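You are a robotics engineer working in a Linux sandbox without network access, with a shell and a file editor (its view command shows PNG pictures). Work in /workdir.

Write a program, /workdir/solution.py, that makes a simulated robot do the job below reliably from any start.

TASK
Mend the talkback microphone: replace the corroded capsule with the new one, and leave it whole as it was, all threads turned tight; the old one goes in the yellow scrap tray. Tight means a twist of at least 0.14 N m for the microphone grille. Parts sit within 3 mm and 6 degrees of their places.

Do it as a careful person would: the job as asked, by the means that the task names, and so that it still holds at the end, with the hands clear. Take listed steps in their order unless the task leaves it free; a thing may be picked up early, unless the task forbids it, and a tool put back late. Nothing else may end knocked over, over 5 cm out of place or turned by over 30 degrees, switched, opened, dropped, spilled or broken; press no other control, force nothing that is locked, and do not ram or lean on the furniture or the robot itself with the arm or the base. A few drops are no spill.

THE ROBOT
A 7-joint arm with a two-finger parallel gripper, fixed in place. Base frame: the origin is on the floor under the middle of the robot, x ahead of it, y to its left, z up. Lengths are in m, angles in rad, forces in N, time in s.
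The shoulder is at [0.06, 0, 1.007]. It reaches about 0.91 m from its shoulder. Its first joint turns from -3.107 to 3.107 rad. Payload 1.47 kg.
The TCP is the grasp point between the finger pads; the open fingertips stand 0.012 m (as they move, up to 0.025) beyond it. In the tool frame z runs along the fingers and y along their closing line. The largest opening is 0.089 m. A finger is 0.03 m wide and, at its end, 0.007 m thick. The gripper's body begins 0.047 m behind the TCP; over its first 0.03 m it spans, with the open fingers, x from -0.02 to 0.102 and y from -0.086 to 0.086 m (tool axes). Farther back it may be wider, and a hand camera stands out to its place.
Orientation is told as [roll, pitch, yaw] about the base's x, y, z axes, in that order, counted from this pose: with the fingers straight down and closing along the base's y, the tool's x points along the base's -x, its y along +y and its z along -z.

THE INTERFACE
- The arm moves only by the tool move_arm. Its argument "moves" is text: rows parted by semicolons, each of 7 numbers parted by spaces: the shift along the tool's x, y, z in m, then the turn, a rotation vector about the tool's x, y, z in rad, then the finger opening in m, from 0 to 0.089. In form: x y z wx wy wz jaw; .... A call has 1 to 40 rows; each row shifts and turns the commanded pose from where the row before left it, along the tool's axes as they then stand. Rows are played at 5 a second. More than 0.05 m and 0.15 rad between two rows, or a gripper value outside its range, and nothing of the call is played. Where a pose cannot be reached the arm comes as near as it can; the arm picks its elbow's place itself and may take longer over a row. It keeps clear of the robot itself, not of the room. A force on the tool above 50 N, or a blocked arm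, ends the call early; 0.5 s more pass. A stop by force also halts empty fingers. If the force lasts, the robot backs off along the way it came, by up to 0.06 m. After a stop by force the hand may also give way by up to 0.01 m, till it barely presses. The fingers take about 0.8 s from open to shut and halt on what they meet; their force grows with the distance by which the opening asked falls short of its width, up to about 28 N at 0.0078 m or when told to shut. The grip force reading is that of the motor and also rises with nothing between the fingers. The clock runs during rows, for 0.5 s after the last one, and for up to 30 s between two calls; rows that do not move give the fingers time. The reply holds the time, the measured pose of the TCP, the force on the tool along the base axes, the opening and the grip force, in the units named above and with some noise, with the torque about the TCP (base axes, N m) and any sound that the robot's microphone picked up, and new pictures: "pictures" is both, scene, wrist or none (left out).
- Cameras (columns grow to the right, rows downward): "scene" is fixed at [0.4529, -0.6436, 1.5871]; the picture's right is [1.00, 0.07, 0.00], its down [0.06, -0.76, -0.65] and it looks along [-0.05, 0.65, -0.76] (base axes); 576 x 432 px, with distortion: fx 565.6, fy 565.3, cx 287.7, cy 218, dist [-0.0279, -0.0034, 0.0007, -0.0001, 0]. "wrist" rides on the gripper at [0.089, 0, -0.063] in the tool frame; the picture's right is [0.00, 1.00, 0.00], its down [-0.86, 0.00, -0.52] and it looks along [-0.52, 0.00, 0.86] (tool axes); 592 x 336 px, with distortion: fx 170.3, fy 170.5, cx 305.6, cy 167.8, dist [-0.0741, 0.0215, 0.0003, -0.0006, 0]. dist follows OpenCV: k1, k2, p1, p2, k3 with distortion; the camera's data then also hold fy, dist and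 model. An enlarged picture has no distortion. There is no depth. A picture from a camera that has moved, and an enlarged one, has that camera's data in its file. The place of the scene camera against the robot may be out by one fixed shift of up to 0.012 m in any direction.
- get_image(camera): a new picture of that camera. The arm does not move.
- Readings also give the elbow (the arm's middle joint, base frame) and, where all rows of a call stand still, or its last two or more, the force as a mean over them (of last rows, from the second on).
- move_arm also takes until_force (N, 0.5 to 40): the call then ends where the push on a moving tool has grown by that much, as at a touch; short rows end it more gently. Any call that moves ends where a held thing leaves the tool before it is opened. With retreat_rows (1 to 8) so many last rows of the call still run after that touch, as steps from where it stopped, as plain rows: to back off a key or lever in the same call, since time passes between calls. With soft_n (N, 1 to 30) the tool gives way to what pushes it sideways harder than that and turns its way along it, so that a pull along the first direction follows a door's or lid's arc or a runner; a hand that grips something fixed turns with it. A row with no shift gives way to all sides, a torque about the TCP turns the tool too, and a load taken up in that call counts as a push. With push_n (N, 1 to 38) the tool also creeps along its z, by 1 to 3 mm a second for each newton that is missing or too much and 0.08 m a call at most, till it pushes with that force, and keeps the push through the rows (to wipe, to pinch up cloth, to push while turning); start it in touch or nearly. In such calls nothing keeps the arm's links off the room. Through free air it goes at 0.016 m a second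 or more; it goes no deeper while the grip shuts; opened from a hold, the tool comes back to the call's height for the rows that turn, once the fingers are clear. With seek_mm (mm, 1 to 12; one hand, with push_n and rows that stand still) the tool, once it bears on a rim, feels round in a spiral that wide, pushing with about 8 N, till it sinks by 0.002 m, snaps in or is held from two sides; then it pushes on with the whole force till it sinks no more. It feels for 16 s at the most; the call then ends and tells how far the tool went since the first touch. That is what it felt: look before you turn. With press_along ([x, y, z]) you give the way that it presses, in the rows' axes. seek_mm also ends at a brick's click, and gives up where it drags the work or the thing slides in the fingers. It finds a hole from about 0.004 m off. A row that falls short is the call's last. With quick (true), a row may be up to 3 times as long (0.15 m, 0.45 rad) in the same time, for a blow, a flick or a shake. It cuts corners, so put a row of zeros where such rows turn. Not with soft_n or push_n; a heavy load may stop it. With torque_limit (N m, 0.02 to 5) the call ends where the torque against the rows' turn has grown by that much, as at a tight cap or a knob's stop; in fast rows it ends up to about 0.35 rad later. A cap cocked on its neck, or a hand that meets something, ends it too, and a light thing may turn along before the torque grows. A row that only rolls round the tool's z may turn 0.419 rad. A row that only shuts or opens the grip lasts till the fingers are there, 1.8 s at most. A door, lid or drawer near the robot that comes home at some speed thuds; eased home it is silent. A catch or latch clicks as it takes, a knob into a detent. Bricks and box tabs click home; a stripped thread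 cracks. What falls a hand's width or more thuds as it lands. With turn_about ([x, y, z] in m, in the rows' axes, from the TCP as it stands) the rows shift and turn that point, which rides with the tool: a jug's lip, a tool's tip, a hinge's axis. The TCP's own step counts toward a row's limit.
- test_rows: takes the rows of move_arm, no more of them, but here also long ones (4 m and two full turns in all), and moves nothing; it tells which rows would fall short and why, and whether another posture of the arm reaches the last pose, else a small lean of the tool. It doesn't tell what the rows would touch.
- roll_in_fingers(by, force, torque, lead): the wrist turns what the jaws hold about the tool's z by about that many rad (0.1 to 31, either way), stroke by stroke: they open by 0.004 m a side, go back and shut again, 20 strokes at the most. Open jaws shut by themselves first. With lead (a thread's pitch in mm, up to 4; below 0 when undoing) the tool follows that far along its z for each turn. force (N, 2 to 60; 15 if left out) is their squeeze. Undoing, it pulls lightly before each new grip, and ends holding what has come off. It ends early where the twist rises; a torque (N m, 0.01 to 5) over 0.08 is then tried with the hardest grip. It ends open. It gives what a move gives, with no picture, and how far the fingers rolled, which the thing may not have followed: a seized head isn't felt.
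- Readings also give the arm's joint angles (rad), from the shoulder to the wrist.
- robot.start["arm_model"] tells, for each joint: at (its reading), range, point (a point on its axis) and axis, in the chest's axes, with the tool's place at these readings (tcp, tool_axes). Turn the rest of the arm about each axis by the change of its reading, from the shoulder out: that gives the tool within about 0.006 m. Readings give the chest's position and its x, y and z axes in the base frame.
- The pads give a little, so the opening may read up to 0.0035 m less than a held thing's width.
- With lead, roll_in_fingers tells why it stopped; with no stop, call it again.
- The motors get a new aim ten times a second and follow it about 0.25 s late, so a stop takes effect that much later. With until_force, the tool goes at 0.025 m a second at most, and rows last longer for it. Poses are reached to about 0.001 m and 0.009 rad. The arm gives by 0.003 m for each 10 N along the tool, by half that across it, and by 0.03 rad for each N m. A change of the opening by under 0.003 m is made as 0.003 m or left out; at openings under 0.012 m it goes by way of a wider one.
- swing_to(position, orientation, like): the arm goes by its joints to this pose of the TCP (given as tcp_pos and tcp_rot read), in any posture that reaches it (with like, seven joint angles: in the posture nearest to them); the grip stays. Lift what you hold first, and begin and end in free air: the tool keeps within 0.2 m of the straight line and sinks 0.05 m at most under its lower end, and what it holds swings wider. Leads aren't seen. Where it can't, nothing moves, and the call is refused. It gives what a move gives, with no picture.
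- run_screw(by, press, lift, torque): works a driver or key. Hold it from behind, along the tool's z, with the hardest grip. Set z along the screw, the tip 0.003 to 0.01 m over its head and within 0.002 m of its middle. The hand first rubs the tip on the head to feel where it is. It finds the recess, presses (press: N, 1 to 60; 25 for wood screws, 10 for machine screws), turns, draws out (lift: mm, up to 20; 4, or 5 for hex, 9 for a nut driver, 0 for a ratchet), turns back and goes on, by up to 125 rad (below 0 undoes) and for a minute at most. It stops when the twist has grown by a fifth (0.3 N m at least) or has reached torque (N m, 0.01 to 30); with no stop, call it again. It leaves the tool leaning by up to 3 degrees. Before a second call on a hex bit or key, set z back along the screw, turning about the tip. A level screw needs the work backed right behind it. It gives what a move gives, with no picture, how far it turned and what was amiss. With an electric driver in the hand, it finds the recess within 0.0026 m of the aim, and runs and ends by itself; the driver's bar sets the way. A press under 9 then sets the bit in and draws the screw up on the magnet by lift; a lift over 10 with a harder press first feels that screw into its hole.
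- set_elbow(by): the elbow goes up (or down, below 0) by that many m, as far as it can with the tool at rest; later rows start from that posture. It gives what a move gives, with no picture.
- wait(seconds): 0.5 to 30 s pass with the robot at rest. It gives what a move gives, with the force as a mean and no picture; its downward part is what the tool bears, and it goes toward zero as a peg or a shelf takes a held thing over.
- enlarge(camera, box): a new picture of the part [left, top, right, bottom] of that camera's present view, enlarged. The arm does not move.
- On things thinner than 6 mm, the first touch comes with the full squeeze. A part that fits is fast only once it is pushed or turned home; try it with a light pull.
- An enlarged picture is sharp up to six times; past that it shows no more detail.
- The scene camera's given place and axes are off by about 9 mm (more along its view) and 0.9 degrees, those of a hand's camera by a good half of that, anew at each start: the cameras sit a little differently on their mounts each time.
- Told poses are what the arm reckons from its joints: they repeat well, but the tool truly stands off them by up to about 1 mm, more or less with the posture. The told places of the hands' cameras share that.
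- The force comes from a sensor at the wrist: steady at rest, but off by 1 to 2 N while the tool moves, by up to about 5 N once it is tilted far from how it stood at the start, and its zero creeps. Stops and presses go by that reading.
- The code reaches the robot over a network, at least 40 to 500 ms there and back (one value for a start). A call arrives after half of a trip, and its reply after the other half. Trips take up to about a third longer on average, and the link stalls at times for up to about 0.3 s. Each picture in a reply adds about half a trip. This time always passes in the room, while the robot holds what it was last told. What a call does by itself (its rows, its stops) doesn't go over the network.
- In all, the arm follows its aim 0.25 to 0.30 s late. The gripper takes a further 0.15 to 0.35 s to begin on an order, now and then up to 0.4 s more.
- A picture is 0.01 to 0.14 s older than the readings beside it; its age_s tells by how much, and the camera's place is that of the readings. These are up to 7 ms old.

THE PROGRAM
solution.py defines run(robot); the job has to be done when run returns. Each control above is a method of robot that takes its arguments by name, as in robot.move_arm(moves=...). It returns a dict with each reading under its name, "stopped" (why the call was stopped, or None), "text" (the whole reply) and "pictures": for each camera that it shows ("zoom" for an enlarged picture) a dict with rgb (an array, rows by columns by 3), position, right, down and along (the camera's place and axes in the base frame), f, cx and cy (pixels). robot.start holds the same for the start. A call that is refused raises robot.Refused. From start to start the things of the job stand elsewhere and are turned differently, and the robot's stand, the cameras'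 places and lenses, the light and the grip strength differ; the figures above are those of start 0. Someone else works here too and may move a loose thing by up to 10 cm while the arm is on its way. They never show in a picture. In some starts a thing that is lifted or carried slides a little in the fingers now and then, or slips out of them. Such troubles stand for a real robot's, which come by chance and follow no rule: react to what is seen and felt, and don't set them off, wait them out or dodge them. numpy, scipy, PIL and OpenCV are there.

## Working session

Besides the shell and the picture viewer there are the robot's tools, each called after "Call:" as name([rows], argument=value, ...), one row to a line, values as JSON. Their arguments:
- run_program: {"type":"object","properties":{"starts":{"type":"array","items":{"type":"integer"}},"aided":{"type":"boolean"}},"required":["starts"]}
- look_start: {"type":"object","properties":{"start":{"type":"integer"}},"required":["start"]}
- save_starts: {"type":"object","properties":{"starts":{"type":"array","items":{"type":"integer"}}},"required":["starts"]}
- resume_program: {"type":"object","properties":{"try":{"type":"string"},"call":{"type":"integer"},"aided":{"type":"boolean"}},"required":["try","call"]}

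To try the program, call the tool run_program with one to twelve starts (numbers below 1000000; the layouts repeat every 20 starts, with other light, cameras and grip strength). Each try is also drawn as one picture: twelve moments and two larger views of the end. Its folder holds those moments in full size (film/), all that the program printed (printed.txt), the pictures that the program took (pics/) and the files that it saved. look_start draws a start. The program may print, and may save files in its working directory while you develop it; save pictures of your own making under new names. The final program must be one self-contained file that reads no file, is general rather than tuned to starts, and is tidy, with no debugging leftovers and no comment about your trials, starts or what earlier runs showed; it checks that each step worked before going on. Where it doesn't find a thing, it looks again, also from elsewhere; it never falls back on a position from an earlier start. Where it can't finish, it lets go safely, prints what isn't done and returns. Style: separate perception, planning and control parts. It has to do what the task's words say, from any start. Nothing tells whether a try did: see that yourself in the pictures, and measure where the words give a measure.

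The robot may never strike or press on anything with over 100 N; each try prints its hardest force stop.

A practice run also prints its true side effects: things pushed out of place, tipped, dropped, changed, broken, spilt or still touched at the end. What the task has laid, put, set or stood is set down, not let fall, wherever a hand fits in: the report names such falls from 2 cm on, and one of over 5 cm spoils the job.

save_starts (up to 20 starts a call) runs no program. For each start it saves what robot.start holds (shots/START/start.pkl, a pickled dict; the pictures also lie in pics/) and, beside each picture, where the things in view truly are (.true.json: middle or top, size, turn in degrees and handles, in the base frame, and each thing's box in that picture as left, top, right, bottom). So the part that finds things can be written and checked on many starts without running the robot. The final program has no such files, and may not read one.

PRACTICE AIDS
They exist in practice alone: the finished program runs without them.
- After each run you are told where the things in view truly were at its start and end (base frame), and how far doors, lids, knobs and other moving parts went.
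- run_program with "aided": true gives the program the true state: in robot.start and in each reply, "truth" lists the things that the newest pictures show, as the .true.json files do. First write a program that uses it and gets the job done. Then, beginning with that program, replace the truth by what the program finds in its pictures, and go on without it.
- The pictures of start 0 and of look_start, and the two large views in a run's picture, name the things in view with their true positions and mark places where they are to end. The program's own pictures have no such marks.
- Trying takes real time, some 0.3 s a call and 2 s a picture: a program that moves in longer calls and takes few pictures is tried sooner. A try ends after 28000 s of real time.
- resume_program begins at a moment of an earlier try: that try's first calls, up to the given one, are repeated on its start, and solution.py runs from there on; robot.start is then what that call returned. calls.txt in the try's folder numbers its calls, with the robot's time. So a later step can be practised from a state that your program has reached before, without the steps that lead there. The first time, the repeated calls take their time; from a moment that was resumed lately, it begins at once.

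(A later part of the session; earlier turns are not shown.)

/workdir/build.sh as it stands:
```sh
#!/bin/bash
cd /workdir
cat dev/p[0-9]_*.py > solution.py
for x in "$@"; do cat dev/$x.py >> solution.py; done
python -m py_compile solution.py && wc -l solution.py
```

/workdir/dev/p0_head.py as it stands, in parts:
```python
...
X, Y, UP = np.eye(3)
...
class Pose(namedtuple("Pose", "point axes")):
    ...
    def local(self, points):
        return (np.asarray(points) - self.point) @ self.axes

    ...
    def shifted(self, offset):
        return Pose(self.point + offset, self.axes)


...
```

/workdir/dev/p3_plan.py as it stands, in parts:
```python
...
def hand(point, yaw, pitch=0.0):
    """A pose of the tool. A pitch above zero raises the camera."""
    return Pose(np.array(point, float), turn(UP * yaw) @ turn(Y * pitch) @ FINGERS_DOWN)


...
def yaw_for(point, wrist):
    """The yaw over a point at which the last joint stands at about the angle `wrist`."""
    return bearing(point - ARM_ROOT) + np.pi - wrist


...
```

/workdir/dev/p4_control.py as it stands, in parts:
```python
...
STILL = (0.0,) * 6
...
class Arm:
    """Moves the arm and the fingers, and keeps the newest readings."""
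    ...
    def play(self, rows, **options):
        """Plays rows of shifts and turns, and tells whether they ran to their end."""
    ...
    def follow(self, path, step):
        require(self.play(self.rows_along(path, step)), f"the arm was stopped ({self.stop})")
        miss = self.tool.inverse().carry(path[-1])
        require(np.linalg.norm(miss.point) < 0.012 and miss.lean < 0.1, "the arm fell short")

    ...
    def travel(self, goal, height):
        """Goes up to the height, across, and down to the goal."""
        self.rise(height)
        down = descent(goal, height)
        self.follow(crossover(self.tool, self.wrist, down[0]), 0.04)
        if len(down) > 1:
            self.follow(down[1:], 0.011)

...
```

Call:
run_program(starts=[200,201,216], aided=true)

```text
start 200: the program ran to its end; ended at 696 s after 331 calls; force stops 0; side effects: none; picture: runs/017_start200/film.png
truly, at the start (base frame, m): talkback microphone middle [0.45, -0.223, 0.916], turned -105.0 degrees; new capsule middle [0.552, -0.311, 0.865], turned -19.0 degrees; microphone grille middle [0.45, -0.223, 0.996], turned -105.0 degrees; yellow scrap tray top [0.615, -0.134, 0.854], turned -135.0 degrees
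truly, at the end (base frame, m): talkback microphone middle [0.449, -0.222, 0.916], turned -115.0 degrees; foam liner middle [0.32, -0.312, 0.869], turned -125.0 degrees; new capsule middle [0.449, -0.222, 0.99], turned -28.0 degrees; microphone grille middle [0.421, -0.358, 0.878], turned -167.0 degrees; corroded capsule middle [0.616, -0.133, 0.869], turned -105.0 degrees; yellow scrap tray top [0.616, -0.134, 0.854], turned -135.0 degrees; yellow scrap tray middle [0.616, -0.134, 0.862], turned -135.0 degrees; vacuum tube middle [0.694, -0.31, 0.884], turned -135.0 degrees; pickup bobbin middle [0.587, -0.417, 0.858], turned 35.0 degrees; vacuum tube middle [0.726, -0.278, 0.884], turned -135.0 degrees; pickup bobbin middle [0.516, -0.488, 0.858], turned 49.0 degrees; vacuum tube middle [0.759, -0.245, 0.884], turned -135.0 degrees; tube holder block middle [0.743, -0.261, 0.86], turned -45.0 degrees; pickup winder reset button middle [0.66, -0.497, 0.924], slid to -0.0 (shut 0.0, open 0.003); pickup winder start button middle [0.632, -0.525, 0.924], slid to -0.0 (shut 0.0, open 0.003); tube tester test button middle [0.764, -0.403, 0.934], slid to -0.0 (shut 0.0, open 0.003)
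truly, parts that move: pickup winder reset button slides from 0 (shut) to 3 (open) mm: -0 at the start, -0 to -0 on the way, -0 at the end; pickup winder start button slides from 0 (shut) to 3 (open) mm: -0 at the start, -0 to -0 on the way, -0 at the end; tube tester test button slides from 0 (shut) to 3 (open) mm: -0 at the start, -0 to -0 on the way, -0 at the end; pickup winder turns knob turns from 0 (shut) to 270 (open) degrees: 0 at the start, 0 to 0 on the way, 0 at the end; pickup winder speed knob turns from 0 (shut) to 270 (open) degrees: 0 at the start, 0 to 0 on the way, 0 at the end; tube tester heater knob turns from 0 (shut) to 270 (open) degrees: 0 at the start, 0 to 0 on the way, 0 at the end; tube tester power switch turns from 0 (shut) to 50 (open) degrees: -0 at the start, -0 to -0 on the way, -0 at the end
Setback: the arm fell short.
Setback: the capsule does not come off its peg.
Setback: the capsule does not come off its peg.
Setback: the capsule does not come off its peg.
Setback: the capsule does not come off its peg.
Setback: the capsule does not come off its peg.
Not done: press the new capsule home; put the liner back; screw the grille tight.
 calls 331 pics 38 t 695.5 cpu 13

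start 201: the program ran to its end; ended at 824 s after 378 calls; force stops 0; side effects: none; picture: runs/017_start201/film.png
truly, at the start (base frame, m): talkback microphone middle [0.562, -0.339, 0.916], turned -168.0 degrees; new capsule middle [0.461, -0.407, 0.865], turned -58.0 degrees; microphone grille middle [0.562, -0.339, 0.996], turned -168.0 degrees; yellow scrap tray top [0.686, -0.205, 0.854], turned -135.0 degrees
truly, at the end (base frame, m): talkback microphone middle [0.564, -0.34, 0.916], turned -169.0 degrees; foam liner middle [0.433, -0.329, 0.869], turned 133.0 degrees; new capsule middle [0.564, -0.34, 0.99], turned -33.0 degrees; microphone grille middle [0.366, -0.413, 0.878], turned 127.0 degrees; corroded capsule middle [0.689, -0.204, 0.869], turned 168.0 degrees; yellow scrap tray top [0.686, -0.205, 0.854], turned -135.0 degrees; vacuum tube middle [0.765, -0.381, 0.884], turned -135.0 degrees; pickup bobbin middle [0.658, -0.488, 0.858], turned 35.0 degrees; yellow scrap tray middle [0.686, -0.205, 0.862], turned -135.0 degrees; vacuum tube middle [0.797, -0.348, 0.884], turned -135.0 degrees; pickup bobbin middle [0.587, -0.558, 0.858], turned 49.0 degrees; pickup winder reset button middle [0.731, -0.568, 0.924], slid to -0.0 (shut 0.0, open 0.003); pickup winder start button middle [0.702, -0.596, 0.924], slid to -0.0 (shut 0.0, open 0.003); vacuum tube middle [0.83, -0.316, 0.884], turned -135.0 degrees; tube tester test button middle [0.835, -0.473, 0.934], slid to -0.0 (shut 0.0, open 0.003); tube holder block middle [0.813, -0.332, 0.86], turned -45.0 degrees
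truly, parts that move: pickup winder reset button slides from 0 (shut) to 3 (open) mm: -0 at the start, -0 to -0 on the way, -0 at the end; pickup winder start button slides from 0 (shut) to 3 (open) mm: -0 at the start, -0 to -0 on the way, -0 at the end; tube tester test button slides from 0 (shut) to 3 (open) mm: -0 at the start, -0 to -0 on the way, -0 at the end; pickup winder turns knob turns from 0 (shut) to 270 (open) degrees: 0 at the start, 0 to 0 on the way, 0 at the end; pickup winder power switch turns from 0 (shut) to 50 (open) degrees: -0 at the start, -0 to -0 on the way, -0 at the end; pickup winder speed knob turns from 0 (shut) to 270 (open) degrees: 0 at the start, 0 to 0 on the way, 0 at the end
Setback: the part slipped out of the fingers.
Setback: the arm fell short.
Setback: the arm fell short.
Setback: the arm fell short.
Setback: the arm fell short.
Setback: the capsule does not come off its peg.
Setback: the capsule does not come off its peg.
Not done: press the new capsule home; put the liner back; screw the grille tight.
 calls 378 pics 61 t 823.9 cpu 18

start 216: the program ran to its end; ended at 610 s after 348 calls; force stops 0; side effects: none; picture: runs/017_start216/film.png
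truly, at the start (base frame, m): talkback microphone middle [0.593, -0.221, 0.916], turned -163.0 degrees; new capsule middle [0.731, -0.194, 0.865], turned -123.0 degrees; microphone grille middle [0.593, -0.221, 0.996], turned -163.0 degrees; yellow scrap tray top [0.757, -0.063, 0.854], turned -135.0 degrees
truly, at the end (base frame, m): talkback microphone middle [0.59, -0.222, 0.916], turned -164.0 degrees; foam liner middle [0.619, -0.087, 0.869], turned -149.0 degrees; new capsule middle [0.59, -0.222, 0.99], turned 179.0 degrees; microphone grille middle [0.494, -0.317, 0.878], turned 158.0 degrees; corroded capsule middle [0.77, -0.05, 0.869], turned 91.0 degrees; yellow scrap tray top [0.757, -0.063, 0.854], turned -135.0 degrees; pickup bobbin middle [0.728, -0.346, 0.858], turned 35.0 degrees; pickup bobbin middle [0.658, -0.417, 0.858], turned 49.0 degrees; vacuum tube middle [0.835, -0.239, 0.884], turned -135.0 degrees; yellow scrap tray middle [0.757, -0.063, 0.862], turned -135.0 degrees; pickup winder reset button middle [0.801, -0.426, 0.924], slid to -0.0 (shut 0.0, open 0.003); pickup winder start button middle [0.773, -0.454, 0.924], slid to -0.0 (shut 0.0, open 0.003); vacuum tube middle [0.868, -0.207, 0.884], turned -135.0 degrees; copper wire spool middle [0.584, -0.491, 0.87], turned -45.0 degrees; pickup winder turns knob middle [0.746, -0.505, 0.929], turned to 0.0 degrees (shut 0.0, open 270.0); vacuum tube middle [0.9, -0.174, 0.884], turned -135.0 degrees
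truly, parts that move: pickup winder reset button slides from 0 (shut) to 3 (open) mm: -0 at the start, -0 to -0 on the way, -0 at the end; pickup winder start button slides from 0 (shut) to 3 (open) mm: -0 at the start, -0 to -0 on the way, -0 at the end; pickup winder turns knob turns from 0 (shut) to 270 (open) degrees: 0 at the start, 0 to 0 on the way, 0 at the end; pickup winder speed knob turns from 0 (shut) to 270 (open) degrees: 0 at the start, 0 to 0 on the way, 0 at the end; tube tester test button slides from 0 (shut) to 3 (open) mm: -0 at the start, -0 to -0 on the way, -0 at the end; pickup winder power switch turns from 0 (shut) to 50 (open) degrees: -0 at the start, -0 to -0 on the way, -0 at the end; soldering station heat knob turns from 0 (shut) to 270 (open) degrees: 0 at the start, 0 to 0 on the way, 0 at the end; soldering station power switch turns from 0 (shut) to 50 (open) degrees: -0 at the start, -0 to -0 on the way, -0 at the end
Setback: the arm fell short.
Setback: the arm fell short.
Setback: the capsule does not come off its peg.
Setback: the capsule does not come off its peg.
Setback: the capsule does not come off its peg.
Setback: the capsule does not come off its peg.
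Not done: press the new capsule home; put the liner back; screw the grille tight.
 calls 348 pics 47 t 609.5 cpu 15
```

```bash
cd /workdir; cat > lg.sh <<'E'
#!/bin/bash
# lg.sh run from to [width]
sed -n "${2:-1},${3:-9999}p" runs/$1/log.txt | sed -e 's/stopped in row/SIR/; s/the force on the tool changed by as much as was ask[a-z;]* *[a-z]*/touch/; s/, /,/g; s/face_microphone/face/; s/take_off/off/' | cut -c1-${4:-175}
E
chmod +x lg.sh; n=$(grep -n -m1 Setback runs/017_start200/log.txt | cut -d: -f1); echo $n; ./lg.sh 017_start200 1 $n | grep -v "align face" | grep -v "hover.travel\|set_jaw\|rise.follow"
```

```text
238
    spot_microphone sight_microphone 0.76
    spot_microphone sight_microphone 0.81
    pinpoint sight_microphone [ 0.45426504 -0.22919269  0.8498558 ]
#3 survey.wide  
#5 survey.wide  
    sweep survey microphone n1 0.80 [ 0.4543 -0.2292  0.8499]
    sweep survey microphone n1 0.89 [ 0.447  -0.2253  0.8499]
    crossing survey [ 0.4506 -0.2272  0.8511]
#7 t20 survey.g.touch_top.lower p[0.4512,-0.2271,1.0497] r[0.0,-0.0,-2.06] F[-0.7,0.1,1.1] Tz0.01 o0.0000 g21.7 j-1.61 ['SIR 18: touch'] 
#8 t21 survey.g.touch_top.lower p[0.4512,-0.227,1.0497] r[0.0,-0.0,-2.06] F[-0.6,0.3,0.9] Tz0.00 o0.0000 g17.9 j-1.61 ['SIR 2: touch'] 
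    touch_top 1.0252 over bench 1.0252
#12 survey.wide  
#13 survey.close_up [258,77,350,212] 
#15 survey.wide  
#16 survey.close_up [259,77,351,212] 
#18 survey.wide  
#19 survey.close_up [259,77,350,212] 
#21 survey.wide  
#22 survey.close_up [260,78,352,212] 
#23 survey.scene  
    align survey h175 m0.79 n726 [ 0.4505 -0.2235  0.85  ] lean 0.00
    align survey h175 m0.80 n726 [ 0.4506 -0.2235  0.85  ] lean 0.00
    guesses ('scrap tray',[(0.97,[0.614,-0.138],np.float64(0.0)),(0.96,[0.616,-0.134],np.float64(0.0)),(0.94,[0.616,-0.139],np.float64(0.0)),(0.77,[0.623,-0.129],np.float64(0.
    guesses ('new capsule',[(0.8,[0.552,-0.312],np.float64(0.0)),(0.77,[0.552,-0.313],np.float64(0.0)),(0.68,[0.551,-0.312],np.float64(0.0)),(0.49,[0.553,-0.311],np.float64(0.
Done: find the microphone,the tray and the new capsule.
#26 strip.off.face.close_up [263,123,337,212] 
#27 t58 strip.off.lower p[0.4506,-0.2236,0.9904] r[-0.0,-0.0,0.17] F[-0.2,0.2,0.0] Tz0.01 o0.0743 g0.1 j2.44  
#29 t69 strip.off.unscrew.roll p[0.4504,-0.2247,0.992] r[-0.0,-0.0,-1.02] F[0.5,-0.2,0.6] Tz0.01 o0.0540 g27.9 j-2.63   |gri [0.45,-0.223,0.998] y-173 t0
#30 t71 strip.off.unscrew.nudge p[0.4504,-0.2247,0.992] r[-0.0,-0.0,-1.03] F[1.7,-0.7,-6.2] Tz0.03 o0.0540 g27.8 j-2.63  
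#31 t73 strip.off.unscrew.nudge p[0.4504,-0.2247,0.992] r[-0.0,-0.0,-1.03] F[-1.3,1.0,-1.7] Tz0.03 o0.0540 g27.6 j-2.63  
#33 t78 off.unscrew.regrip.roll p[0.4499,-0.2251,0.992] r[-0.01,0.0,-0.02] F[0.2,-0.2,0.0] Tz0.01 o0.0685 g0.0 j2.65  
#34 t80 unscrew.regrip.settle.follow p[0.4501,-0.2242,0.9915] r[0.0,-0.0,-0.02] F[-0.2,0.2,0.5] Tz0.01 o0.0685 g0.1 j2.63  
#35 t81 unscrew.regrip.settle.follow p[0.4499,-0.2255,0.9917] r[0.0,0.0,-0.03] F[-0.1,0.0,0.0] Tz0.01 o0.0685 g0.0 j2.64  
#36 t82 unscrew.regrip.settle.follow p[0.4497,-0.2253,0.9923] r[0.0,0.0,-0.02] F[-0.2,-0.2,0.2] Tz0.01 o0.0685 g0.0 j2.63  
#38 t93 strip.off.unscrew.roll p[0.45,-0.2242,0.9943] r[0.0,0.0,-1.01] F[-0.7,-0.1,2.5] Tz0.01 o0.0536 g27.1 j-2.64   |gri [0.45,-0.223,0.999] y130 t0
#39 t95 strip.off.unscrew.nudge p[0.45,-0.2242,0.9943] r[0.0,0.0,-1.01] F[2.2,-1.6,-4.4] Tz0.03 o0.0536 g27.3 j-2.64  
#40 t97 strip.off.unscrew.nudge p[0.45,-0.2242,0.9943] r[0.0,0.0,-1.01] F[-0.0,-0.2,0.0] Tz0.03 o0.0536 g27.2 j-2.64  
#42 t102 off.unscrew.regrip.roll p[0.4496,-0.2244,0.9935] r[0.0,0.0,-0.03] F[-0.1,0.1,0.0] Tz0.01 o0.0685 g0.1 j2.64  
#43 t104 unscrew.regrip.settle.follow p[0.4499,-0.2243,0.994] r[-0.0,-0.0,-0.02] F[0.3,0.2,-0.3] Tz0.00 o0.0685 g0.1 j2.65  
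#44 t105 unscrew.regrip.settle.follow p[0.449,-0.2244,0.9942] r[-0.0,-0.0,-0.02] F[-0.1,0.1,0.4] Tz0.01 o0.0685 g0.1 j2.65  
#45 t107 unscrew.regrip.settle.follow p[0.45,-0.2247,0.995] r[0.0,0.0,-0.02] F[0.0,0.1,0.3] Tz0.00 o0.0685 g0.0 j2.64  
#47 t117 strip.off.unscrew.roll p[0.4503,-0.2246,0.9965] r[0.0,0.01,-1.01] F[-0.5,-0.2,0.7] Tz0.04 o0.0532 g26.9 j-2.64   |gri [0.45,-0.223,1.0] y73 t0
#48 t119 strip.off.unscrew.nudge p[0.4504,-0.2247,0.9965] r[0.0,0.01,-1.01] F[1.4,-0.9,-6.5] Tz0.04 o0.0532 g26.4 j-2.64  
#49 t121 strip.off.unscrew.nudge p[0.4504,-0.2247,0.9964] r[0.0,0.01,-1.01] F[-1.6,0.9,-2.1] Tz0.03 o0.0532 g26.8 j-2.64  
#51 t127 off.unscrew.regrip.roll p[0.4502,-0.2245,0.996] r[0.01,-0.0,-0.02] F[-0.3,0.1,-0.1] Tz0.01 o0.0687 g0.0 j2.64  
#52 t128 unscrew.regrip.settle.follow p[0.4502,-0.2235,0.9965] r[0.0,-0.0,-0.02] F[-0.2,-0.1,0.3] Tz0.01 o0.0687 g0.0 j2.64  
#53 t130 unscrew.regrip.settle.follow p[0.4494,-0.225,0.9969] r[-0.0,0.0,-0.03] F[0.0,0.1,0.2] Tz0.02 o0.0687 g0.2 j2.66  
#54 t131 unscrew.regrip.settle.follow p[0.4508,-0.2251,0.9959] r[0.0,0.0,-0.02] F[0.2,-0.1,0.1] Tz0.01 o0.0687 g0.2 j2.64  
#56 t142 strip.off.unscrew.roll p[0.4502,-0.2246,0.9969] r[0.01,0.01,-1.01] F[-0.1,-0.5,0.4] Tz0.01 o0.0524 g26.7 j-2.64   |gri [0.45,-0.223,1.001] y17 t0
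#57 t144 strip.off.unscrew.nudge p[0.4501,-0.2243,1.0003] r[0.01,0.01,-1.01] F[-0.0,-0.1,-0.4] Tz0.01 o0.0524 g26.4 j-2.63   |gri [0.45,-0.223,1.004] y16 t0
    plan ('grille',array([ 0.4206,-0.3585, 0.8738]),array([2.06,0.01]),'gap 0.043')
#59 t152 strip.park.travel.follow p[0.4211,-0.3585,1.0711] r[-0.0,0.01,2.06] F[0.0,0.1,-0.1] Tz0.01 o0.0524 g26.7 j0.27   |gri [0.422,-0.358,1.075] y-167 t1
#60 strip.park.wide   |foam [0.45,-0.223,0.994] y-105 t0
    sweep take_stock new capsule n1 0.85 [ 0.5527 -0.3129  0.85  ]
    is_bare park True
#61 t158 strip.park.follow p[0.4195,-0.3583,0.9081] r[0.01,0.01,2.06] F[-0.1,0.1,-0.1] Tz0.01 o0.0524 g26.9 j0.24   |gri [0.42,-0.358,0.912] y-168 t0
#62 t161 strip.park.set_down.lower p[0.4209,-0.3587,0.8742] r[-0.0,0.01,2.06] F[-0.4,0.4,0.7] Tz0.01 o0.0524 g26.6 j0.21 ['SIR 12: touch']  |gri [0.421,-0.358,0.878] y-168 t0
#63 t162 strip.park.set_down.lower p[0.4209,-0.3588,0.8742] r[-0.0,0.01,2.06] F[0.0,0.1,0.9] Tz0.00 o0.0524 g26.5 j0.21 ['SIR 2: touch'] 
#68 is_on.feel_crown.face.close_up [263,123,337,211] 
#70 t178 feel_crown.g.touch_top.lower p[0.4514,-0.2241,1.0375] r[0.0,-0.0,2.35] F[-0.4,-0.1,0.9] Tz0.01 o0.0000 g21.8 j0.29 ['SIR 11: touch'] 
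#71 t179 feel_crown.g.touch_top.lower p[0.4516,-0.2241,1.0379] r[0.0,-0.0,2.35] F[-0.2,0.2,0.8] Tz0.01 o0.0000 g22.1 j0.29 ['SIR 2: touch'] 
    touch_top 1.0134 over bench 0.1634
Done: unscrew the grille.
#76 strip.off.face.close_up [264,123,339,212] 
#77 t192 strip.off.lower p[0.451,-0.2236,1.0016] r[0.0,-0.0,2.62] F[0.1,0.0,0.4] Tz0.02 o0.0564 g0.0 j0.02  
    plan ('liner',array([ 0.3206,-0.3135, 0.8763]),array([ 2.26,-0.  ]),'gap 0.056')
#80 t198 strip.park.travel.follow p[0.3211,-0.3141,1.0688] r[-0.0,-0.0,2.27] F[0.2,0.1,0.1] Tz0.01 o0.0356 g0.6 j0.09   |foam [0.321,-0.313,1.061] y-125 t1
#81 strip.park.wide   |old [0.45,-0.223,0.99] y-105 t0
    sweep take_stock grille n1 0.91 [ 0.4221 -0.3602  0.8502]
    is_bare park True
#82 t203 strip.park.follow p[0.3201,-0.3132,0.9118] r[0.0,0.0,2.26] F[-0.1,0.0,0.5] Tz0.01 o0.0356 g0.6 j0.07   |foam [0.32,-0.312,0.904] y-125 t1
#83 t207 strip.park.set_down.lower p[0.3202,-0.3132,0.8751] r[0.0,0.0,2.26] F[-0.4,0.2,0.8] Tz0.02 o0.0356 g0.4 j0.04 ['SIR 12: touch']  |foam [0.32,-0.312,0.869] y-125 t0
#84 t208 strip.park.set_down.lower p[0.3203,-0.3133,0.8752] r[0.0,-0.0,2.26] F[-0.1,0.0,0.6] Tz0.01 o0.0356 g0.8 j0.04 ['SIR 2: touch'] 
#89 is_on.feel_crown.face.close_up [264,122,339,212] 
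#91 t224 feel_crown.g.touch_top.lower p[0.4505,-0.2238,1.0303] r[0.0,-0.0,2.52] F[-0.1,0.2,1.1] Tz0.01 o0.0000 g22.0 j0.13 ['SIR 13: touch'] 
#92 t225 feel_crown.g.touch_top.lower p[0.4504,-0.2237,1.0303] r[0.0,-0.0,2.52] F[-0.1,0.2,0.7] Tz0.01 o0.0000 g21.8 j0.13 ['SIR 2: touch'] 
    touch_top 1.0058 over bench 0.1558
Done: lift off the liner.
#97 remove_capsule.off.face.close_up [263,123,338,212] 
#98 t237 remove_capsule.off.lower p[0.4507,-0.2235,1.003] r[0.0,-0.0,2.62] F[0.2,-0.1,0.3] Tz0.01 o0.0440 g0.1 j0.03  
#100 t241 remove_capsule.off.unplug.nudge p[0.4504,-0.2242,1.0035] r[0.0,0.0,2.62] F[2.0,-3.6,-3.2] Tz-0.01 o0.0248 g28.0 j0.03  
#101 t242 remove_capsule.off.unplug.nudge p[0.4504,-0.2242,1.0035] r[0.0,-0.0,2.62] F[3.2,-4.3,-6.5] Tz-0.02 o0.0248 g27.7 j0.03  
#102 t244 remove_capsule.off.unplug.nudge p[0.4501,-0.2238,1.0037] r[0.0,0.0,2.62] F[3.3,-3.9,-9.2] Tz-0.02 o0.0248 g27.1 j0.03  
#103 t246 remove_capsule.off.unplug.nudge p[0.4503,-0.2239,1.0111] r[0.0,-0.0,2.62] F[1.1,-1.2,-3.8] Tz0.00 o0.0248 g28.0 j0.02 ['heard: pop']  |old [0.45,-0.223,0.998] y-104 
#104 t248 remove_capsule.off.unplug.nudge p[0.4502,-0.224,1.011] r[0.0,-0.0,2.62] F[0.1,-0.3,0.0] Tz0.00 o0.0248 g27.9 j0.03  
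#106 t252 find.visit.travel.follow p[0.6133,-0.1379,1.0699] r[0.0,0.0,2.0] F[0.1,0.0,0.2] Tz0.00 o0.0248 g27.9 j0.86   |old [0.613,-0.137,1.056] y-140 t0
#107 find.visit.inspect.close_up [246,75,357,178]  |old [0.614,-0.137,1.057] y-140 t0
    recognise inspect scrap tray 0.91 [ 0.6155 -0.1338  0.8625] lean 0.00 yaw 0.00
    plan ('corroded capsule',array([ 0.6155,-0.1337, 0.8816]),array([2.61,0.  ]),'gap 0.010')
#108 t255 remove_capsule.discard.travel.follow p[0.6154,-0.1343,1.0711] r[0.0,0.0,2.61] F[0.1,-0.2,-0.3] Tz0.00 o0.0248 g28.2 j0.27   |old [0.616,-0.133,1.058] y-105 t0
#109 t259 remove_capsule.discard.travel.follow p[0.6154,-0.1333,0.9409] r[0.0,0.0,2.61] F[0.2,0.0,0.0] Tz0.01 o0.0248 g27.3 j0.27   |old [0.615,-0.132,0.927] y-105 t0
#110 remove_capsule.discard.inspect.close_up [221,92,387,238]  |old [0.615,-0.132,0.928] y-105 t0
    recognise inspect scrap tray 0.84 [ 0.6186 -0.1356  0.8625] lean 0.00 yaw 0.00
#111 t264 remove_capsule.discard.set_down.lower p[0.616,-0.1339,0.8824] r[0.0,0.0,2.61] F[0.2,-0.4,0.4] Tz0.01 o0.0248 g28.2 j0.27 ['SIR 16: touch']  |old [0.616,-0.133,0.869]
#112 t266 remove_capsule.discard.set_down.lower p[0.6157,-0.134,0.8824] r[0.0,0.0,2.61] F[0.0,-0.3,0.3] Tz0.00 o0.0248 g27.5 j0.27 ['SIR 2: touch']  |tray [0.616,-0.134,0.854]
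#115 t272 find.visit.travel.follow p[0.6187,-0.1357,1.0708] r[-0.01,-0.0,2.0] F[0.1,0.0,0.0] Tz0.00 o0.0356 g0.2 j0.86  
#116 find.visit.inspect.close_up [248,75,358,178] 
    recognise inspect scrap tray 0.85 [ 0.6186 -0.1356  0.8625] lean 0.00 yaw 0.00
#119 is_on.feel_crown.face.close_up [263,123,336,211] 
#121 t286 feel_crown.g.touch_top.lower p[0.4511,-0.2236,1.0071] r[0.0,0.0,1.77] F[-0.2,0.3,0.9] Tz0.00 o0.0000 g21.9 j0.88 ['SIR 20: touch'] 
#122 t288 feel_crown.g.touch_top.lower p[0.4513,-0.2237,1.0071] r[-0.0,0.0,1.77] F[0.0,0.0,0.5] Tz0.00 o0.0000 g21.9 j0.88 ['SIR 2: touch'] 
    touch_top 0.9826 over bench 0.1326
Done: pull the corroded capsule.
Done: put the corroded capsule in the scrap tray.
#126 t296 find.visit.travel.follow p[0.5518,-0.3127,1.0704] r[0.01,-0.0,0.78] F[0.4,-0.4,0.6] Tz0.00 o0.0480 g0.1 j1.71  
#127 find.visit.inspect.close_up [274,98,330,158] 
    recognise inspect new capsule 0.88 [ 0.552  -0.3114  0.8654] lean 0.00 yaw 0.00
#128 mount.fetch.pick.wide  
    plan ('new capsule',array([ 0.552 ,-0.3114, 0.8776]),array([2.58,0.  ]),'gap 0.043')
#129 t301 fetch.pick.travel.follow p[0.5524,-0.3104,1.0703] r[0.0,0.0,2.58] F[-0.1,-0.1,0.1] Tz0.00 o0.0480 g0.1 j-0.04  
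#130 t306 fetch.pick.travel.follow p[0.5521,-0.3113,0.9273] r[0.0,0.0,2.58] F[0.5,0.2,-0.1] Tz0.00 o0.0480 g0.1 j-0.05  
#131 fetch.pick.inspect.close_up [265,138,336,222] 
    recognise inspect new capsule 0.90 [ 0.5523 -0.3112  0.8654] lean 0.00 yaw 0.00
#132 t310 mount.fetch.pick.lower p[0.5524,-0.3113,0.8776] r[-0.0,-0.0,2.57] F[0.2,0.0,0.2] Tz0.00 o0.0480 g0.0 j-0.05  
#133 fetch.pick.inspect.close_up [249,165,348,285] 
    recognise inspect new capsule 0.80 [ 0.5518 -0.3109  0.8654] lean 0.00 yaw 0.00
#137 g.offer.face.close_up [263,123,337,212] 
#138 t321 g.offer.settle.follow p[0.4516,-0.2239,1.066] r[0.0,-0.01,2.62] F[-0.2,0.0,-0.4] Tz0.00 o0.0248 g28.4 j0.01   |new [0.452,-0.223,1.053] y-17 t1
#139 t322 g.offer.settle.follow p[0.4519,-0.2246,1.0658] r[0.0,0.0,2.62] F[-0.2,0.1,-0.1] Tz0.01 o0.0248 g28.2 j0.01   |new [0.452,-0.224,1.053] y-17 t0
#140 t323 g.offer.settle.follow p[0.4519,-0.2238,1.0662] r[-0.01,-0.0,2.62] F[0.2,0.1,-0.2] Tz0.00 o0.0248 g27.8 j0.01   |new [0.452,-0.223,1.053] y-17 t0
#141 t328 plug_in.g.offer.lower p[0.4514,-0.2243,1.0092] r[0.0,-0.0,2.62] F[-0.6,0.5,0.6] Tz0.01 o0.0248 g27.7 j0.02 ['SIR 16: touch']  |new [0.451,-0.223,0.996] y-17 t1
#142 t329 plug_in.g.offer.lower p[0.4513,-0.2243,1.0091] r[0.0,-0.0,2.62] F[-0.4,0.4,0.2] Tz0.01 o0.0248 g28.3 j0.02 ['SIR 2: touch'] 
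    offer new capsule left 0.0058 grip [-0.0009  0.0001  0.0283]
#143 t338 mount.plug_in.press p[0.4491,-0.2241,1.0047] r[-0.0,0.03,2.62] F[-1.0,0.8,7.6] Tz0.00 o0.0248 g28.0 j0.01 ['the tool went since the first touch: [-0.0021,0.0003,-0.0
#144 t341 mount.plug_in.press p[0.4501,-0.2244,1.0042] r[-0.0,0.01,2.62] F[-0.5,0.6,12.8] Tz0.01 o0.0248 g28.3 j0.01   |new [0.45,-0.224,0.991] y-17 t0
#150 plug_in.feel_crown.face.close_up [263,123,338,213] 
#152 t356 feel_crown.g.touch_top.lower p[0.4503,-0.2235,1.0313] r[-0.0,0.0,2.61] F[-0.2,0.1,1.4] Tz-0.01 o0.0000 g22.3 j0.02 ['SIR 13: touch'] 
#153 t357 feel_crown.g.touch_top.lower p[0.4503,-0.2235,1.0313] r[-0.0,0.0,2.61] F[0.0,0.3,0.8] Tz0.00 o0.0000 g21.6 j0.02 ['SIR 2: touch'] 
    touch_top 1.0068 over bench 0.1568
#156 t364 plug_in.g.touch_top.lower p[0.4503,-0.223,1.0314] r[0.0,0.0,2.61] F[-0.3,-0.1,0.9] Tz0.01 o0.0000 g22.0 j0.02 ['SIR 12: touch'] 
#157 t365 plug_in.g.touch_top.lower p[0.4504,-0.223,1.0314] r[0.0,0.0,2.61] F[-0.1,-0.1,0.9] Tz0.01 o0.0000 g22.1 j0.02 ['SIR 2: touch'] 
    touch_top 1.0069 over bench 0.1569
#158 t368 mount.plug_in.press p[0.4507,-0.2229,1.0308] r[0.0,0.01,2.62] F[-2.6,1.6,16.5] Tz0.00 o0.0000 g22.4 j0.02   |new [0.451,-0.224,0.991] y-17 t0
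#159 t371 mount.plug_in.press p[0.4502,-0.2226,1.0307] r[0.0,0.02,2.62] F[-1.6,1.1,24.6] Tz0.01 o0.0000 g21.9 j0.02   |new [0.45,-0.224,0.991] y-17 t1
#160 t373 mount.plug_in.press p[0.4501,-0.2227,1.0296] r[0.0,0.01,2.62] F[-1.8,0.9,30.8] Tz0.01 o0.0000 g22.1 j0.02 ['heard: snap']  |new [0.45,-0.223,0.99] y-17 t0
Setback: the arm fell short.
```

```bash
cd /workdir; ./lg.sh 017_start200 236 240 150; grep -n "unplug" runs/017_start200/log.txt | sed -n 6,26p | cut -c1-20,40-150; echo; for r in 017_start201 017_start216; do for n in $(grep -n Setback runs/$r/log.txt | cut -d: -f1 | head -3); do ./lg.sh $r $((n-3)) $n 190; echo; done; done
```

```text
#160 t373 mount.plug_in.press p[0.4501,-0.2227,1.0296] r[0.0,0.01,2.62] F[-1.8,0.9,30.8] Tz0.01 o0.0000 g22.1 j0.02 ['heard: snap']  |new [0.45,-0.223
#161 t375 mount.plug_in.rise.follow p[0.447,-0.2211,1.0476] r[0.0,-0.02,2.62] F[0.1,-0.1,-0.2] Tz0.00 o0.0000 g22.6 j0.02  
Setback: the arm fell short.
#162 t377 clear_hand.set_jaw p[0.447,-0.2208,1.0476] r[0.0,-0.02,2.62] F[0.0,-0.1,0.0] Tz-0.01 o0.0120 g0.1 j0.02  
#163 t378 clear_hand.rise.follow p[0.4469,-0.2209,1.07] r[0.0,-0.02,2.62] F[0.1,-0.2,0.0] Tz0.01 o0.0120 g0.1 j0.02  
264:#176 t403 strip.ge p[0.4499, -0.224, 1.0022] r[0.0, -0.0, 2.62] F[1.0, -0.8, -4.3] Tz0.00 o0.0248 g28.0 j0.01  
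265:#177 t405 strip.ge p[0.4499, -0.224, 1.0022] r[0.0, -0.0, 2.62] F[1.1, -0.7, -10.1] Tz-0.02 o0.0248 g27.9 j0.01  
266:#178 t407 strip.ge p[0.4498, -0.2238, 1.0022] r[0.0, -0.0, 2.62] F[1.7, -1.0, -15.1] Tz-0.02 o0.0248 g27.9 j0.01  
267:#179 t409 strip.ge p[0.4484, -0.223, 1.0021] r[-0.0, -0.0, 2.74] F[-0.6, 0.4, -14.7] Tz-0.02 o0.0248 g28.4 j-0.10   |mic [0.449
268:#180 t411 strip.ge p[0.4499, -0.2237, 1.0022] r[0.0, -0.01, 2.62] F[1.7, -0.2, -15.5] Tz0.00 o0.0248 g27.8 j0.01   |mic [0.45, 
269:#181 t413 strip.ge p[0.4481, -0.2236, 1.0023] r[-0.0, -0.01, 2.74] F[-1.8, -0.4, -14.5] Tz0.00 o0.0248 g28.5 j-0.11   |mic [0.4
270:#182 t414 strip.ge p[0.4492, -0.2226, 1.0022] r[-0.0, -0.0, 2.74] F[-0.5, -0.3, -16.9] Tz0.03 o0.0248 g27.7 j-0.11   |mic [0.45
271:#183 t416 strip.ge p[0.4487, -0.2229, 1.0024] r[-0.0, -0.01, 2.86] F[0.0, 1.1, -16.6] Tz0.03 o0.0248 g27.7 j-0.23   |mic [0.449
272:#184 t418 strip.ge p[0.4487, -0.2229, 1.0025] r[0.0, -0.01, 2.75] F[-0.9, 0.6, -16.6] Tz0.00 o0.0248 g27.9 j-0.11   |mic [0.449
273:#185 t420 strip.ge p[0.4486, -0.2233, 1.0022] r[0.0, -0.01, 2.86] F[0.5, -0.5, -17.7] Tz-0.01 o0.0248 g27.7 j-0.23   |mic [0.44
274:#186 t422 strip.ge p[0.4495, -0.223, 1.0025] r[-0.0, -0.01, 2.74] F[0.9, 0.8, -17.0] Tz0.03 o0.0248 g27.9 j-0.11   |mic [0.45, 
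275:#187 t423 strip.ge p[0.4491, -0.2234, 1.0022] r[-0.0, -0.01, 2.86] F[0.2, -0.4, -17.2] Tz0.02 o0.0248 g28.0 j-0.23   |mic [0.44
276:#188 t425 strip.ge p[0.449, -0.2232, 1.0024] r[-0.0, -0.01, 2.74] F[0.7, 0.4, -17.0] Tz0.03 o0.0248 g27.5 j-0.11   |mic [0.449,
277:#189 t427 strip.ge p[0.449, -0.2227, 1.0032] r[0.0, -0.01, 2.74] F[0.1, -0.1, -19.3] Tz0.00 o0.0248 g27.2 j-0.11   |mic [0.449,
278:#190 t429 strip.ge p[0.4489, -0.2229, 1.0032] r[0.0, -0.0, 2.63] F[0.3, -0.0, -19.3] Tz0.00 o0.0248 g28.1 j0.01   |mic [0.449, 
279:#191 t431 strip.ge p[0.4487, -0.2231, 1.0031] r[0.0, -0.0, 2.74] F[0.4, -0.1, -19.3] Tz0.00 o0.0248 g27.4 j-0.11   |mic [0.449,
280:#192 t433 strip.ge p[0.4486, -0.2229, 1.0028] r[0.0, -0.01, 2.62] F[0.2, -0.1, -19.3] Tz0.00 o0.0248 g28.2 j0.02   |mic [0.449,
281:#193 t434 strip.ge p[0.4485, -0.223, 1.0034] r[-0.0, -0.01, 2.74] F[0.2, -0.0, -19.2] Tz0.00 o0.0248 g28.4 j-0.11   |mic [0.449
282:#194 t436 strip.ge p[0.4492, -0.2226, 1.0023] r[0.0, -0.0, 2.74] F[-4.6, 4.1, -0.1] Tz-0.02 o0.0248 g28.1 j-0.11   |mic [0.45, 
309:#209 t466 strip.ge p[0.4503, -0.2235, 1.0033] r[0.0, -0.0, 2.62] F[1.3, -1.2, -4.8] Tz0.00 o0.0248 g27.9 j0.01  
310:#210 t468 strip.ge p[0.4503, -0.2235, 1.0034] r[0.0, -0.0, 2.62] F[1.7, -0.7, -10.8] Tz-0.02 o0.0248 g28.1 j0.01  

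#100 t240 remove_capsule.off.unplug.nudge p[0.563,-0.339,1.0073] r[0.0,0.0,2.55] F[-0.0,-0.3,-3.3] Tz-0.01 o0.0248 g28.0 j0.05 ['heard: pop']  |old [0.561,-0.339,0.996] y-168 t1
#101 t241 remove_capsule.off.unplug.nudge p[0.5629,-0.3389,1.0068] r[0.0,0.0,2.55] F[0.1,-0.1,-0.2] Tz-0.01 o0.0248 g27.7 j0.05  
#102 t243 off.hold.rise.follow p[0.5628,-0.3384,1.0689] r[0.0,0.0,2.55] F[0.2,-0.4,0.0] Tz-0.01 o0.0118 g0.0 j0.04 ['SIR 4: the held thing left the tool; the commanded pose is ']  |old [0.56
Setback: the part slipped out of the fingers.

#156 t358 mount.plug_in.press p[0.5635,-0.339,1.0034] r[0.0,0.0,2.55] F[-1.8,1.1,12.0] Tz0.00 o0.0248 g28.3 j0.02  
#157 t360 mount.plug_in.let_go.set_jaw p[0.5635,-0.3389,1.0035] r[0.0,0.0,2.55] F[0.2,-0.1,0.6] Tz-0.01 o0.0377 g0.0 j0.02   |new [0.562,-0.339,0.991] y-29 t0
#158 t362 plug_in.let_go.rise.follow p[0.5625,-0.3377,1.0567] r[0.0,-0.01,2.55] F[0.3,-0.2,0.0] Tz0.00 o0.0377 g0.1 j0.02  
Setback: the arm fell short.

#208 t469 mount.plug_in.press p[0.563,-0.3386,1.003] r[0.0,0.02,2.56] F[-1.8,0.4,11.6] Tz0.00 o0.0248 g27.6 j-0.01   |new [0.562,-0.339,0.991] y-25 t1
#209 t471 mount.plug_in.let_go.set_jaw p[0.563,-0.3386,1.0031] r[0.0,0.02,2.56] F[0.3,-0.2,0.4] Tz0.00 o0.0377 g0.0 j-0.01   |new [0.562,-0.339,0.991] y-25 t0
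#210 t473 plug_in.let_go.rise.follow p[0.563,-0.3386,1.0558] r[0.0,-0.0,2.56] F[0.3,-0.1,0.0] Tz-0.01 o0.0377 g0.0 j-0.01  
Setback: the arm fell short.

#144 t292 mount.plug_in.press p[0.5927,-0.2214,1.0035] r[-0.0,0.03,2.75] F[-0.8,1.1,12.2] Tz-0.01 o0.0248 g27.7 j-0.03   |new [0.594,-0.222,0.991] y179 t1
#145 t294 mount.plug_in.let_go.set_jaw p[0.5925,-0.2214,1.0037] r[-0.0,0.03,2.75] F[0.1,0.2,0.2] Tz-0.02 o0.0380 g0.0 j-0.03   |new [0.593,-0.222,0.991] y179 t0
#146 t295 plug_in.let_go.rise.follow p[0.5921,-0.2212,1.0567] r[-0.0,0.01,2.75] F[0.1,-0.1,0.1] Tz-0.01 o0.0380 g0.1 j-0.03  
Setback: the arm fell short.

#213 t411 mount.plug_in.press p[0.5924,-0.2226,1.0298] r[0.0,0.02,2.74] F[-2.1,0.4,30.6] Tz-0.01 o0.0000 g22.6 j0.01   |mic [0.594,-0.221,0.916] y-163 t0 |new [0.594,-0.222,0.991] y180 t2
#214 t414 mount.plug_in.press p[0.5926,-0.222,1.029] r[-0.0,0.01,2.74] F[-1.1,0.5,36.6] Tz-0.01 o0.0000 g22.0 j0.01 ['heard: snap']  |new [0.593,-0.221,0.99] y180 t0
#215 t415 mount.plug_in.rise.follow p[0.5891,-0.2209,1.0387] r[-0.0,-0.03,2.74] F[-0.1,0.2,0.5] Tz0.00 o0.0000 g22.9 j0.01   |new [0.594,-0.221,0.99] y180 t0
Setback: the arm fell short.

#242 t454 strip.off.unplug.nudge p[0.5925,-0.2218,1.005] r[0.0,-0.01,2.62] F[0.0,0.1,-19.0] Tz-0.02 o0.0248 g27.8 j0.12   |mic [0.593,-0.222,0.919] y-169 t0 |new [0.592,-0.222,0.993] y174 t0
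#243 t456 strip.off.unplug.nudge p[0.5925,-0.2218,1.0051] r[0.0,-0.01,2.62] F[-0.0,0.1,-19.0] Tz-0.01 o0.0248 g27.7 j0.12  
#244 t458 strip.off.unplug.nudge p[0.5936,-0.2224,1.002] r[-0.0,0.0,2.62] F[-1.0,0.9,-1.4] Tz-0.05 o0.0248 g27.8 j0.12   |mic [0.593,-0.222,0.916] y-169 t0 |new [0.593,-0.222,0.99] y174 t0
Setback: the capsule does not come off its peg.
```

```bash
cd /workdir; cat > dev/exp1.py <<'E'

def run(robot):
    arm=Arm(robot); np.set_printoptions(precision=2,suppress=True,linewidth=200)
    P=arm.tool.point*[1,1,0]+[0.1,-0.1,1.15]
    arm.travel(hand(P,yaw_for(P,0)),1.15); P[2]=1.09; arm.travel(hand(P,yaw_for(P,0)),1.15)
    def up(d,n=1): return [(0,0,-d/n,0,0,0)]*n
    def trial(name,f,n=8):
        out=[]
        for i in range(n): f(i); out.append(arm.tool.point-P)
        out=np.array(out)*1000; print(name,'x',out[:,0],'y',out[:,1],'z',out[:,2])
    trial('A 4mm',lambda i:arm.play(up(0.004)+up(-0.004)))
    trial('B 12mm guarded',lambda i:(arm.play(up(0.012)),arm.play(up(-0.012,3),until_force=3)))
    trial('C 12mm',lambda i:arm.play(up(0.012)+[STILL]+up(-0.012,3)))
    trial('D 8mm 1row',lambda i:arm.play(up(0.008)+[STILL]+up(-0.008)))
    trial('E step x .3',lambda i:arm.play([(0.0003,0,-0.008,0,0,0),STILL]+up(-0.008)))
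    g=hand(P,yaw_for(P,0))
    trial('F rebase',lambda i:arm.follow([g.shifted(0.004*UP),g],0.006))
    trial('G rebase8',lambda i:arm.follow([g.shifted(0.008*UP),g.shifted(0.008*UP),g],0.009))
    trial('H shift only',lambda i:arm.play([(*arm.tool.local(P+0.008*UP),0,0,0),STILL]+up(-0.008)))
    trial('I down 3mm',lambda i:arm.play(up(-0.003),until_force=3))
    trial('J down 1.5mm',lambda i:arm.play(up(-0.0015),until_force=3))
E
./build.sh exp1
```

```text
1479 solution.py
```

Call:
run_program(starts=[200], aided=true)

```text
start 200: the program ran to its end; ended at 142 s after 91 calls; force stops 0; side effects: none; picture: runs/018_start200/film.png
truly, at the start (base frame, m): talkback microphone middle [0.45, -0.223, 0.916], turned -105.0 degrees; new capsule middle [0.552, -0.311, 0.865], turned -19.0 degrees; microphone grille middle [0.45, -0.223, 0.996], turned -105.0 degrees; yellow scrap tray top [0.615, -0.134, 0.854], turned -135.0 degrees
truly, at the end (base frame, m): talkback microphone middle [0.45, -0.223, 0.916], turned -105.0 degrees; new capsule middle [0.552, -0.311, 0.865], turned -19.0 degrees; microphone grille middle [0.45, -0.223, 0.996], turned -105.0 degrees; yellow scrap tray top [0.615, -0.134, 0.854], turned -135.0 degrees; copper wire spool middle [0.442, -0.562, 0.87], turned -45.0 degrees; pickup bobbin middle [0.516, -0.488, 0.858], turned 49.0 degrees; cross screwdriver middle [0.375, -0.657, 0.865], turned -35.0 degrees; pickup winder power switch middle [0.522, -0.651, 0.934], turned to -0.0 degrees (shut 0.0, open 50.0); pickup winder speed knob middle [0.562, -0.618, 0.929], turned to 0.0 degrees (shut 0.0, open 270.0); pickup bobbin middle [0.587, -0.417, 0.858], turned 35.0 degrees; pliers middle [0.318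, -0.717, 0.858], turned -41.0 degrees; pickup winder turns knob middle [0.605, -0.576, 0.929], turned to 0.0 degrees (shut 0.0, open 270.0); pickup winder start button middle [0.632, -0.525, 0.924], slid to -0.0 (shut 0.0, open 0.003); pickup winder reset button middle [0.66, -0.497, 0.924], slid to -0.0 (shut 0.0, open 0.003); soldering station heat knob middle [0.457, -0.747, 0.887], turned to 0.0 degrees (shut 0.0, open 270.0); soldering station power switch middle [0.407, -0.789, 0.909], turned to -0.0 degrees (shut 0.0, open 50.0)
truly, parts that move: pickup winder power switch turns from 0 (shut) to 50 (open) degrees: -0 at the start, -0 to -0 on the way, -0 at the end; pickup winder speed knob turns from 0 (shut) to 270 (open) degrees: 0 at the start, 0 to 0 on the way, 0 at the end; pickup winder turns knob turns from 0 (shut) to 270 (open) degrees: 0 at the start, 0 to 0 on the way, 0 at the end; pickup winder start button slides from 0 (shut) to 3 (open) mm: -0 at the start, -0 to -0 on the way, -0 at the end; pickup winder reset button slides from 0 (shut) to 3 (open) mm: -0 at the start, -0 to -0 on the way, -0 at the end; soldering station heat knob turns from 0 (shut) to 270 (open) degrees: 0 at the start, 0 to 0 on the way, 0 at the end; soldering station power switch turns from 0 (shut) to 50 (open) degrees: -0 at the start, -0 to -0 on the way, -0 at the end
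A 4mm x [-0.1  0.1  0.   0.   0.   0.   0.   0. ] y [-0.2  0.  -0.2 -0.1 -0.1 -0.1 -0.1 -0.1] z [0.3 0.8 0.1 0.6 0.1 0.4 0.1 0.6]
B 12mm guarded x [ 0.  -0.1 -0.1  0.   0.   0.1 -0.2 -0.1] y [0.2 0.3 0.3 0.  0.3 0.3 0.4 0.5] z [0.6 0.7 0.1 0.  0.4 0.6 0.  0.3]
C 12mm x [0.1 0.1 0.1 0.1 0.1 0.1 0.  0. ] y [ 0.   0.2  0.2  0.2  0.3  0.3 -0.1  0. ] z [0.2 0.3 0.6 0.7 0.6 0.6 1.  0.4]
D 8mm 1row x [ 0.  -0.1 -0.1 -0.2 -0.2 -0.3 -0.2 -0.2] y [ 0.1  0.2  0.2  0.4 -0.4 -0.3 -0.3 -0.2] z [0.4 0.8 0.7 0.5 0.9 1.  0.7 0.9]
E step x .3 x [-0.2 -0.1  0.   0.1  0.8  0.9  1.2  1.2] y [-0.2 -1.  -0.9 -1.1 -1.2 -1.2 -2.2 -2.2] z [0.6 0.8 0.6 0.7 1.  0.5 0.7 0.4]
F rebase x [ 0.3  0.1 -0.3  0.   0.2  0.1  0.1  0.1] y [ 0.3  0.4 -0.6  0.2  0.2 -0.1  0.1  0.1] z [ 0.4 -0.7  0.2  0.3 -0.3  0.   0.2  0.1]
G rebase8 x [ 0.  -0.6  0.8 -0.7 -0.1 -0.1 -0.1 -0.1] y [-0.6  0.5 -0.4 -0.2  0.3  0.2 -0.1  0. ] z [ 0.4 -0.5 -0.1  0.   0.2  0.3  0.  -0.3]
H shift only x [-0.1  0.3  0.1  0.1  0.1 -0.1  0.2 -0.2] y [ 0.  -0.2 -0.2  0.   0.   0.5 -0.9  0.6] z [ 0.2 -0.7 -0.1  0.4 -0.3  0.7 -0.5  0.1]
I down 3mm x [-0.2 -0.2 -0.2 -0.4 -0.2 -0.2 -0.3 -0.5] y [0.7 0.6 0.5 0.8 0.6 0.6 0.8 0.8] z [ -3.7  -5.6  -8.6 -12.  -14.8 -17.9 -21.2 -24. ]
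J down 1.5mm x [-0.2 -0.4 -0.1 -0.1 -0.1 -0.2 -0.2 -0.1] y [0.7 0.6 0.6 0.4 0.5 0.5 0.5 0.5] z [-25.8 -26.9 -28.  -30.3 -31.2 -33.6 -34.1 -36.5]
```

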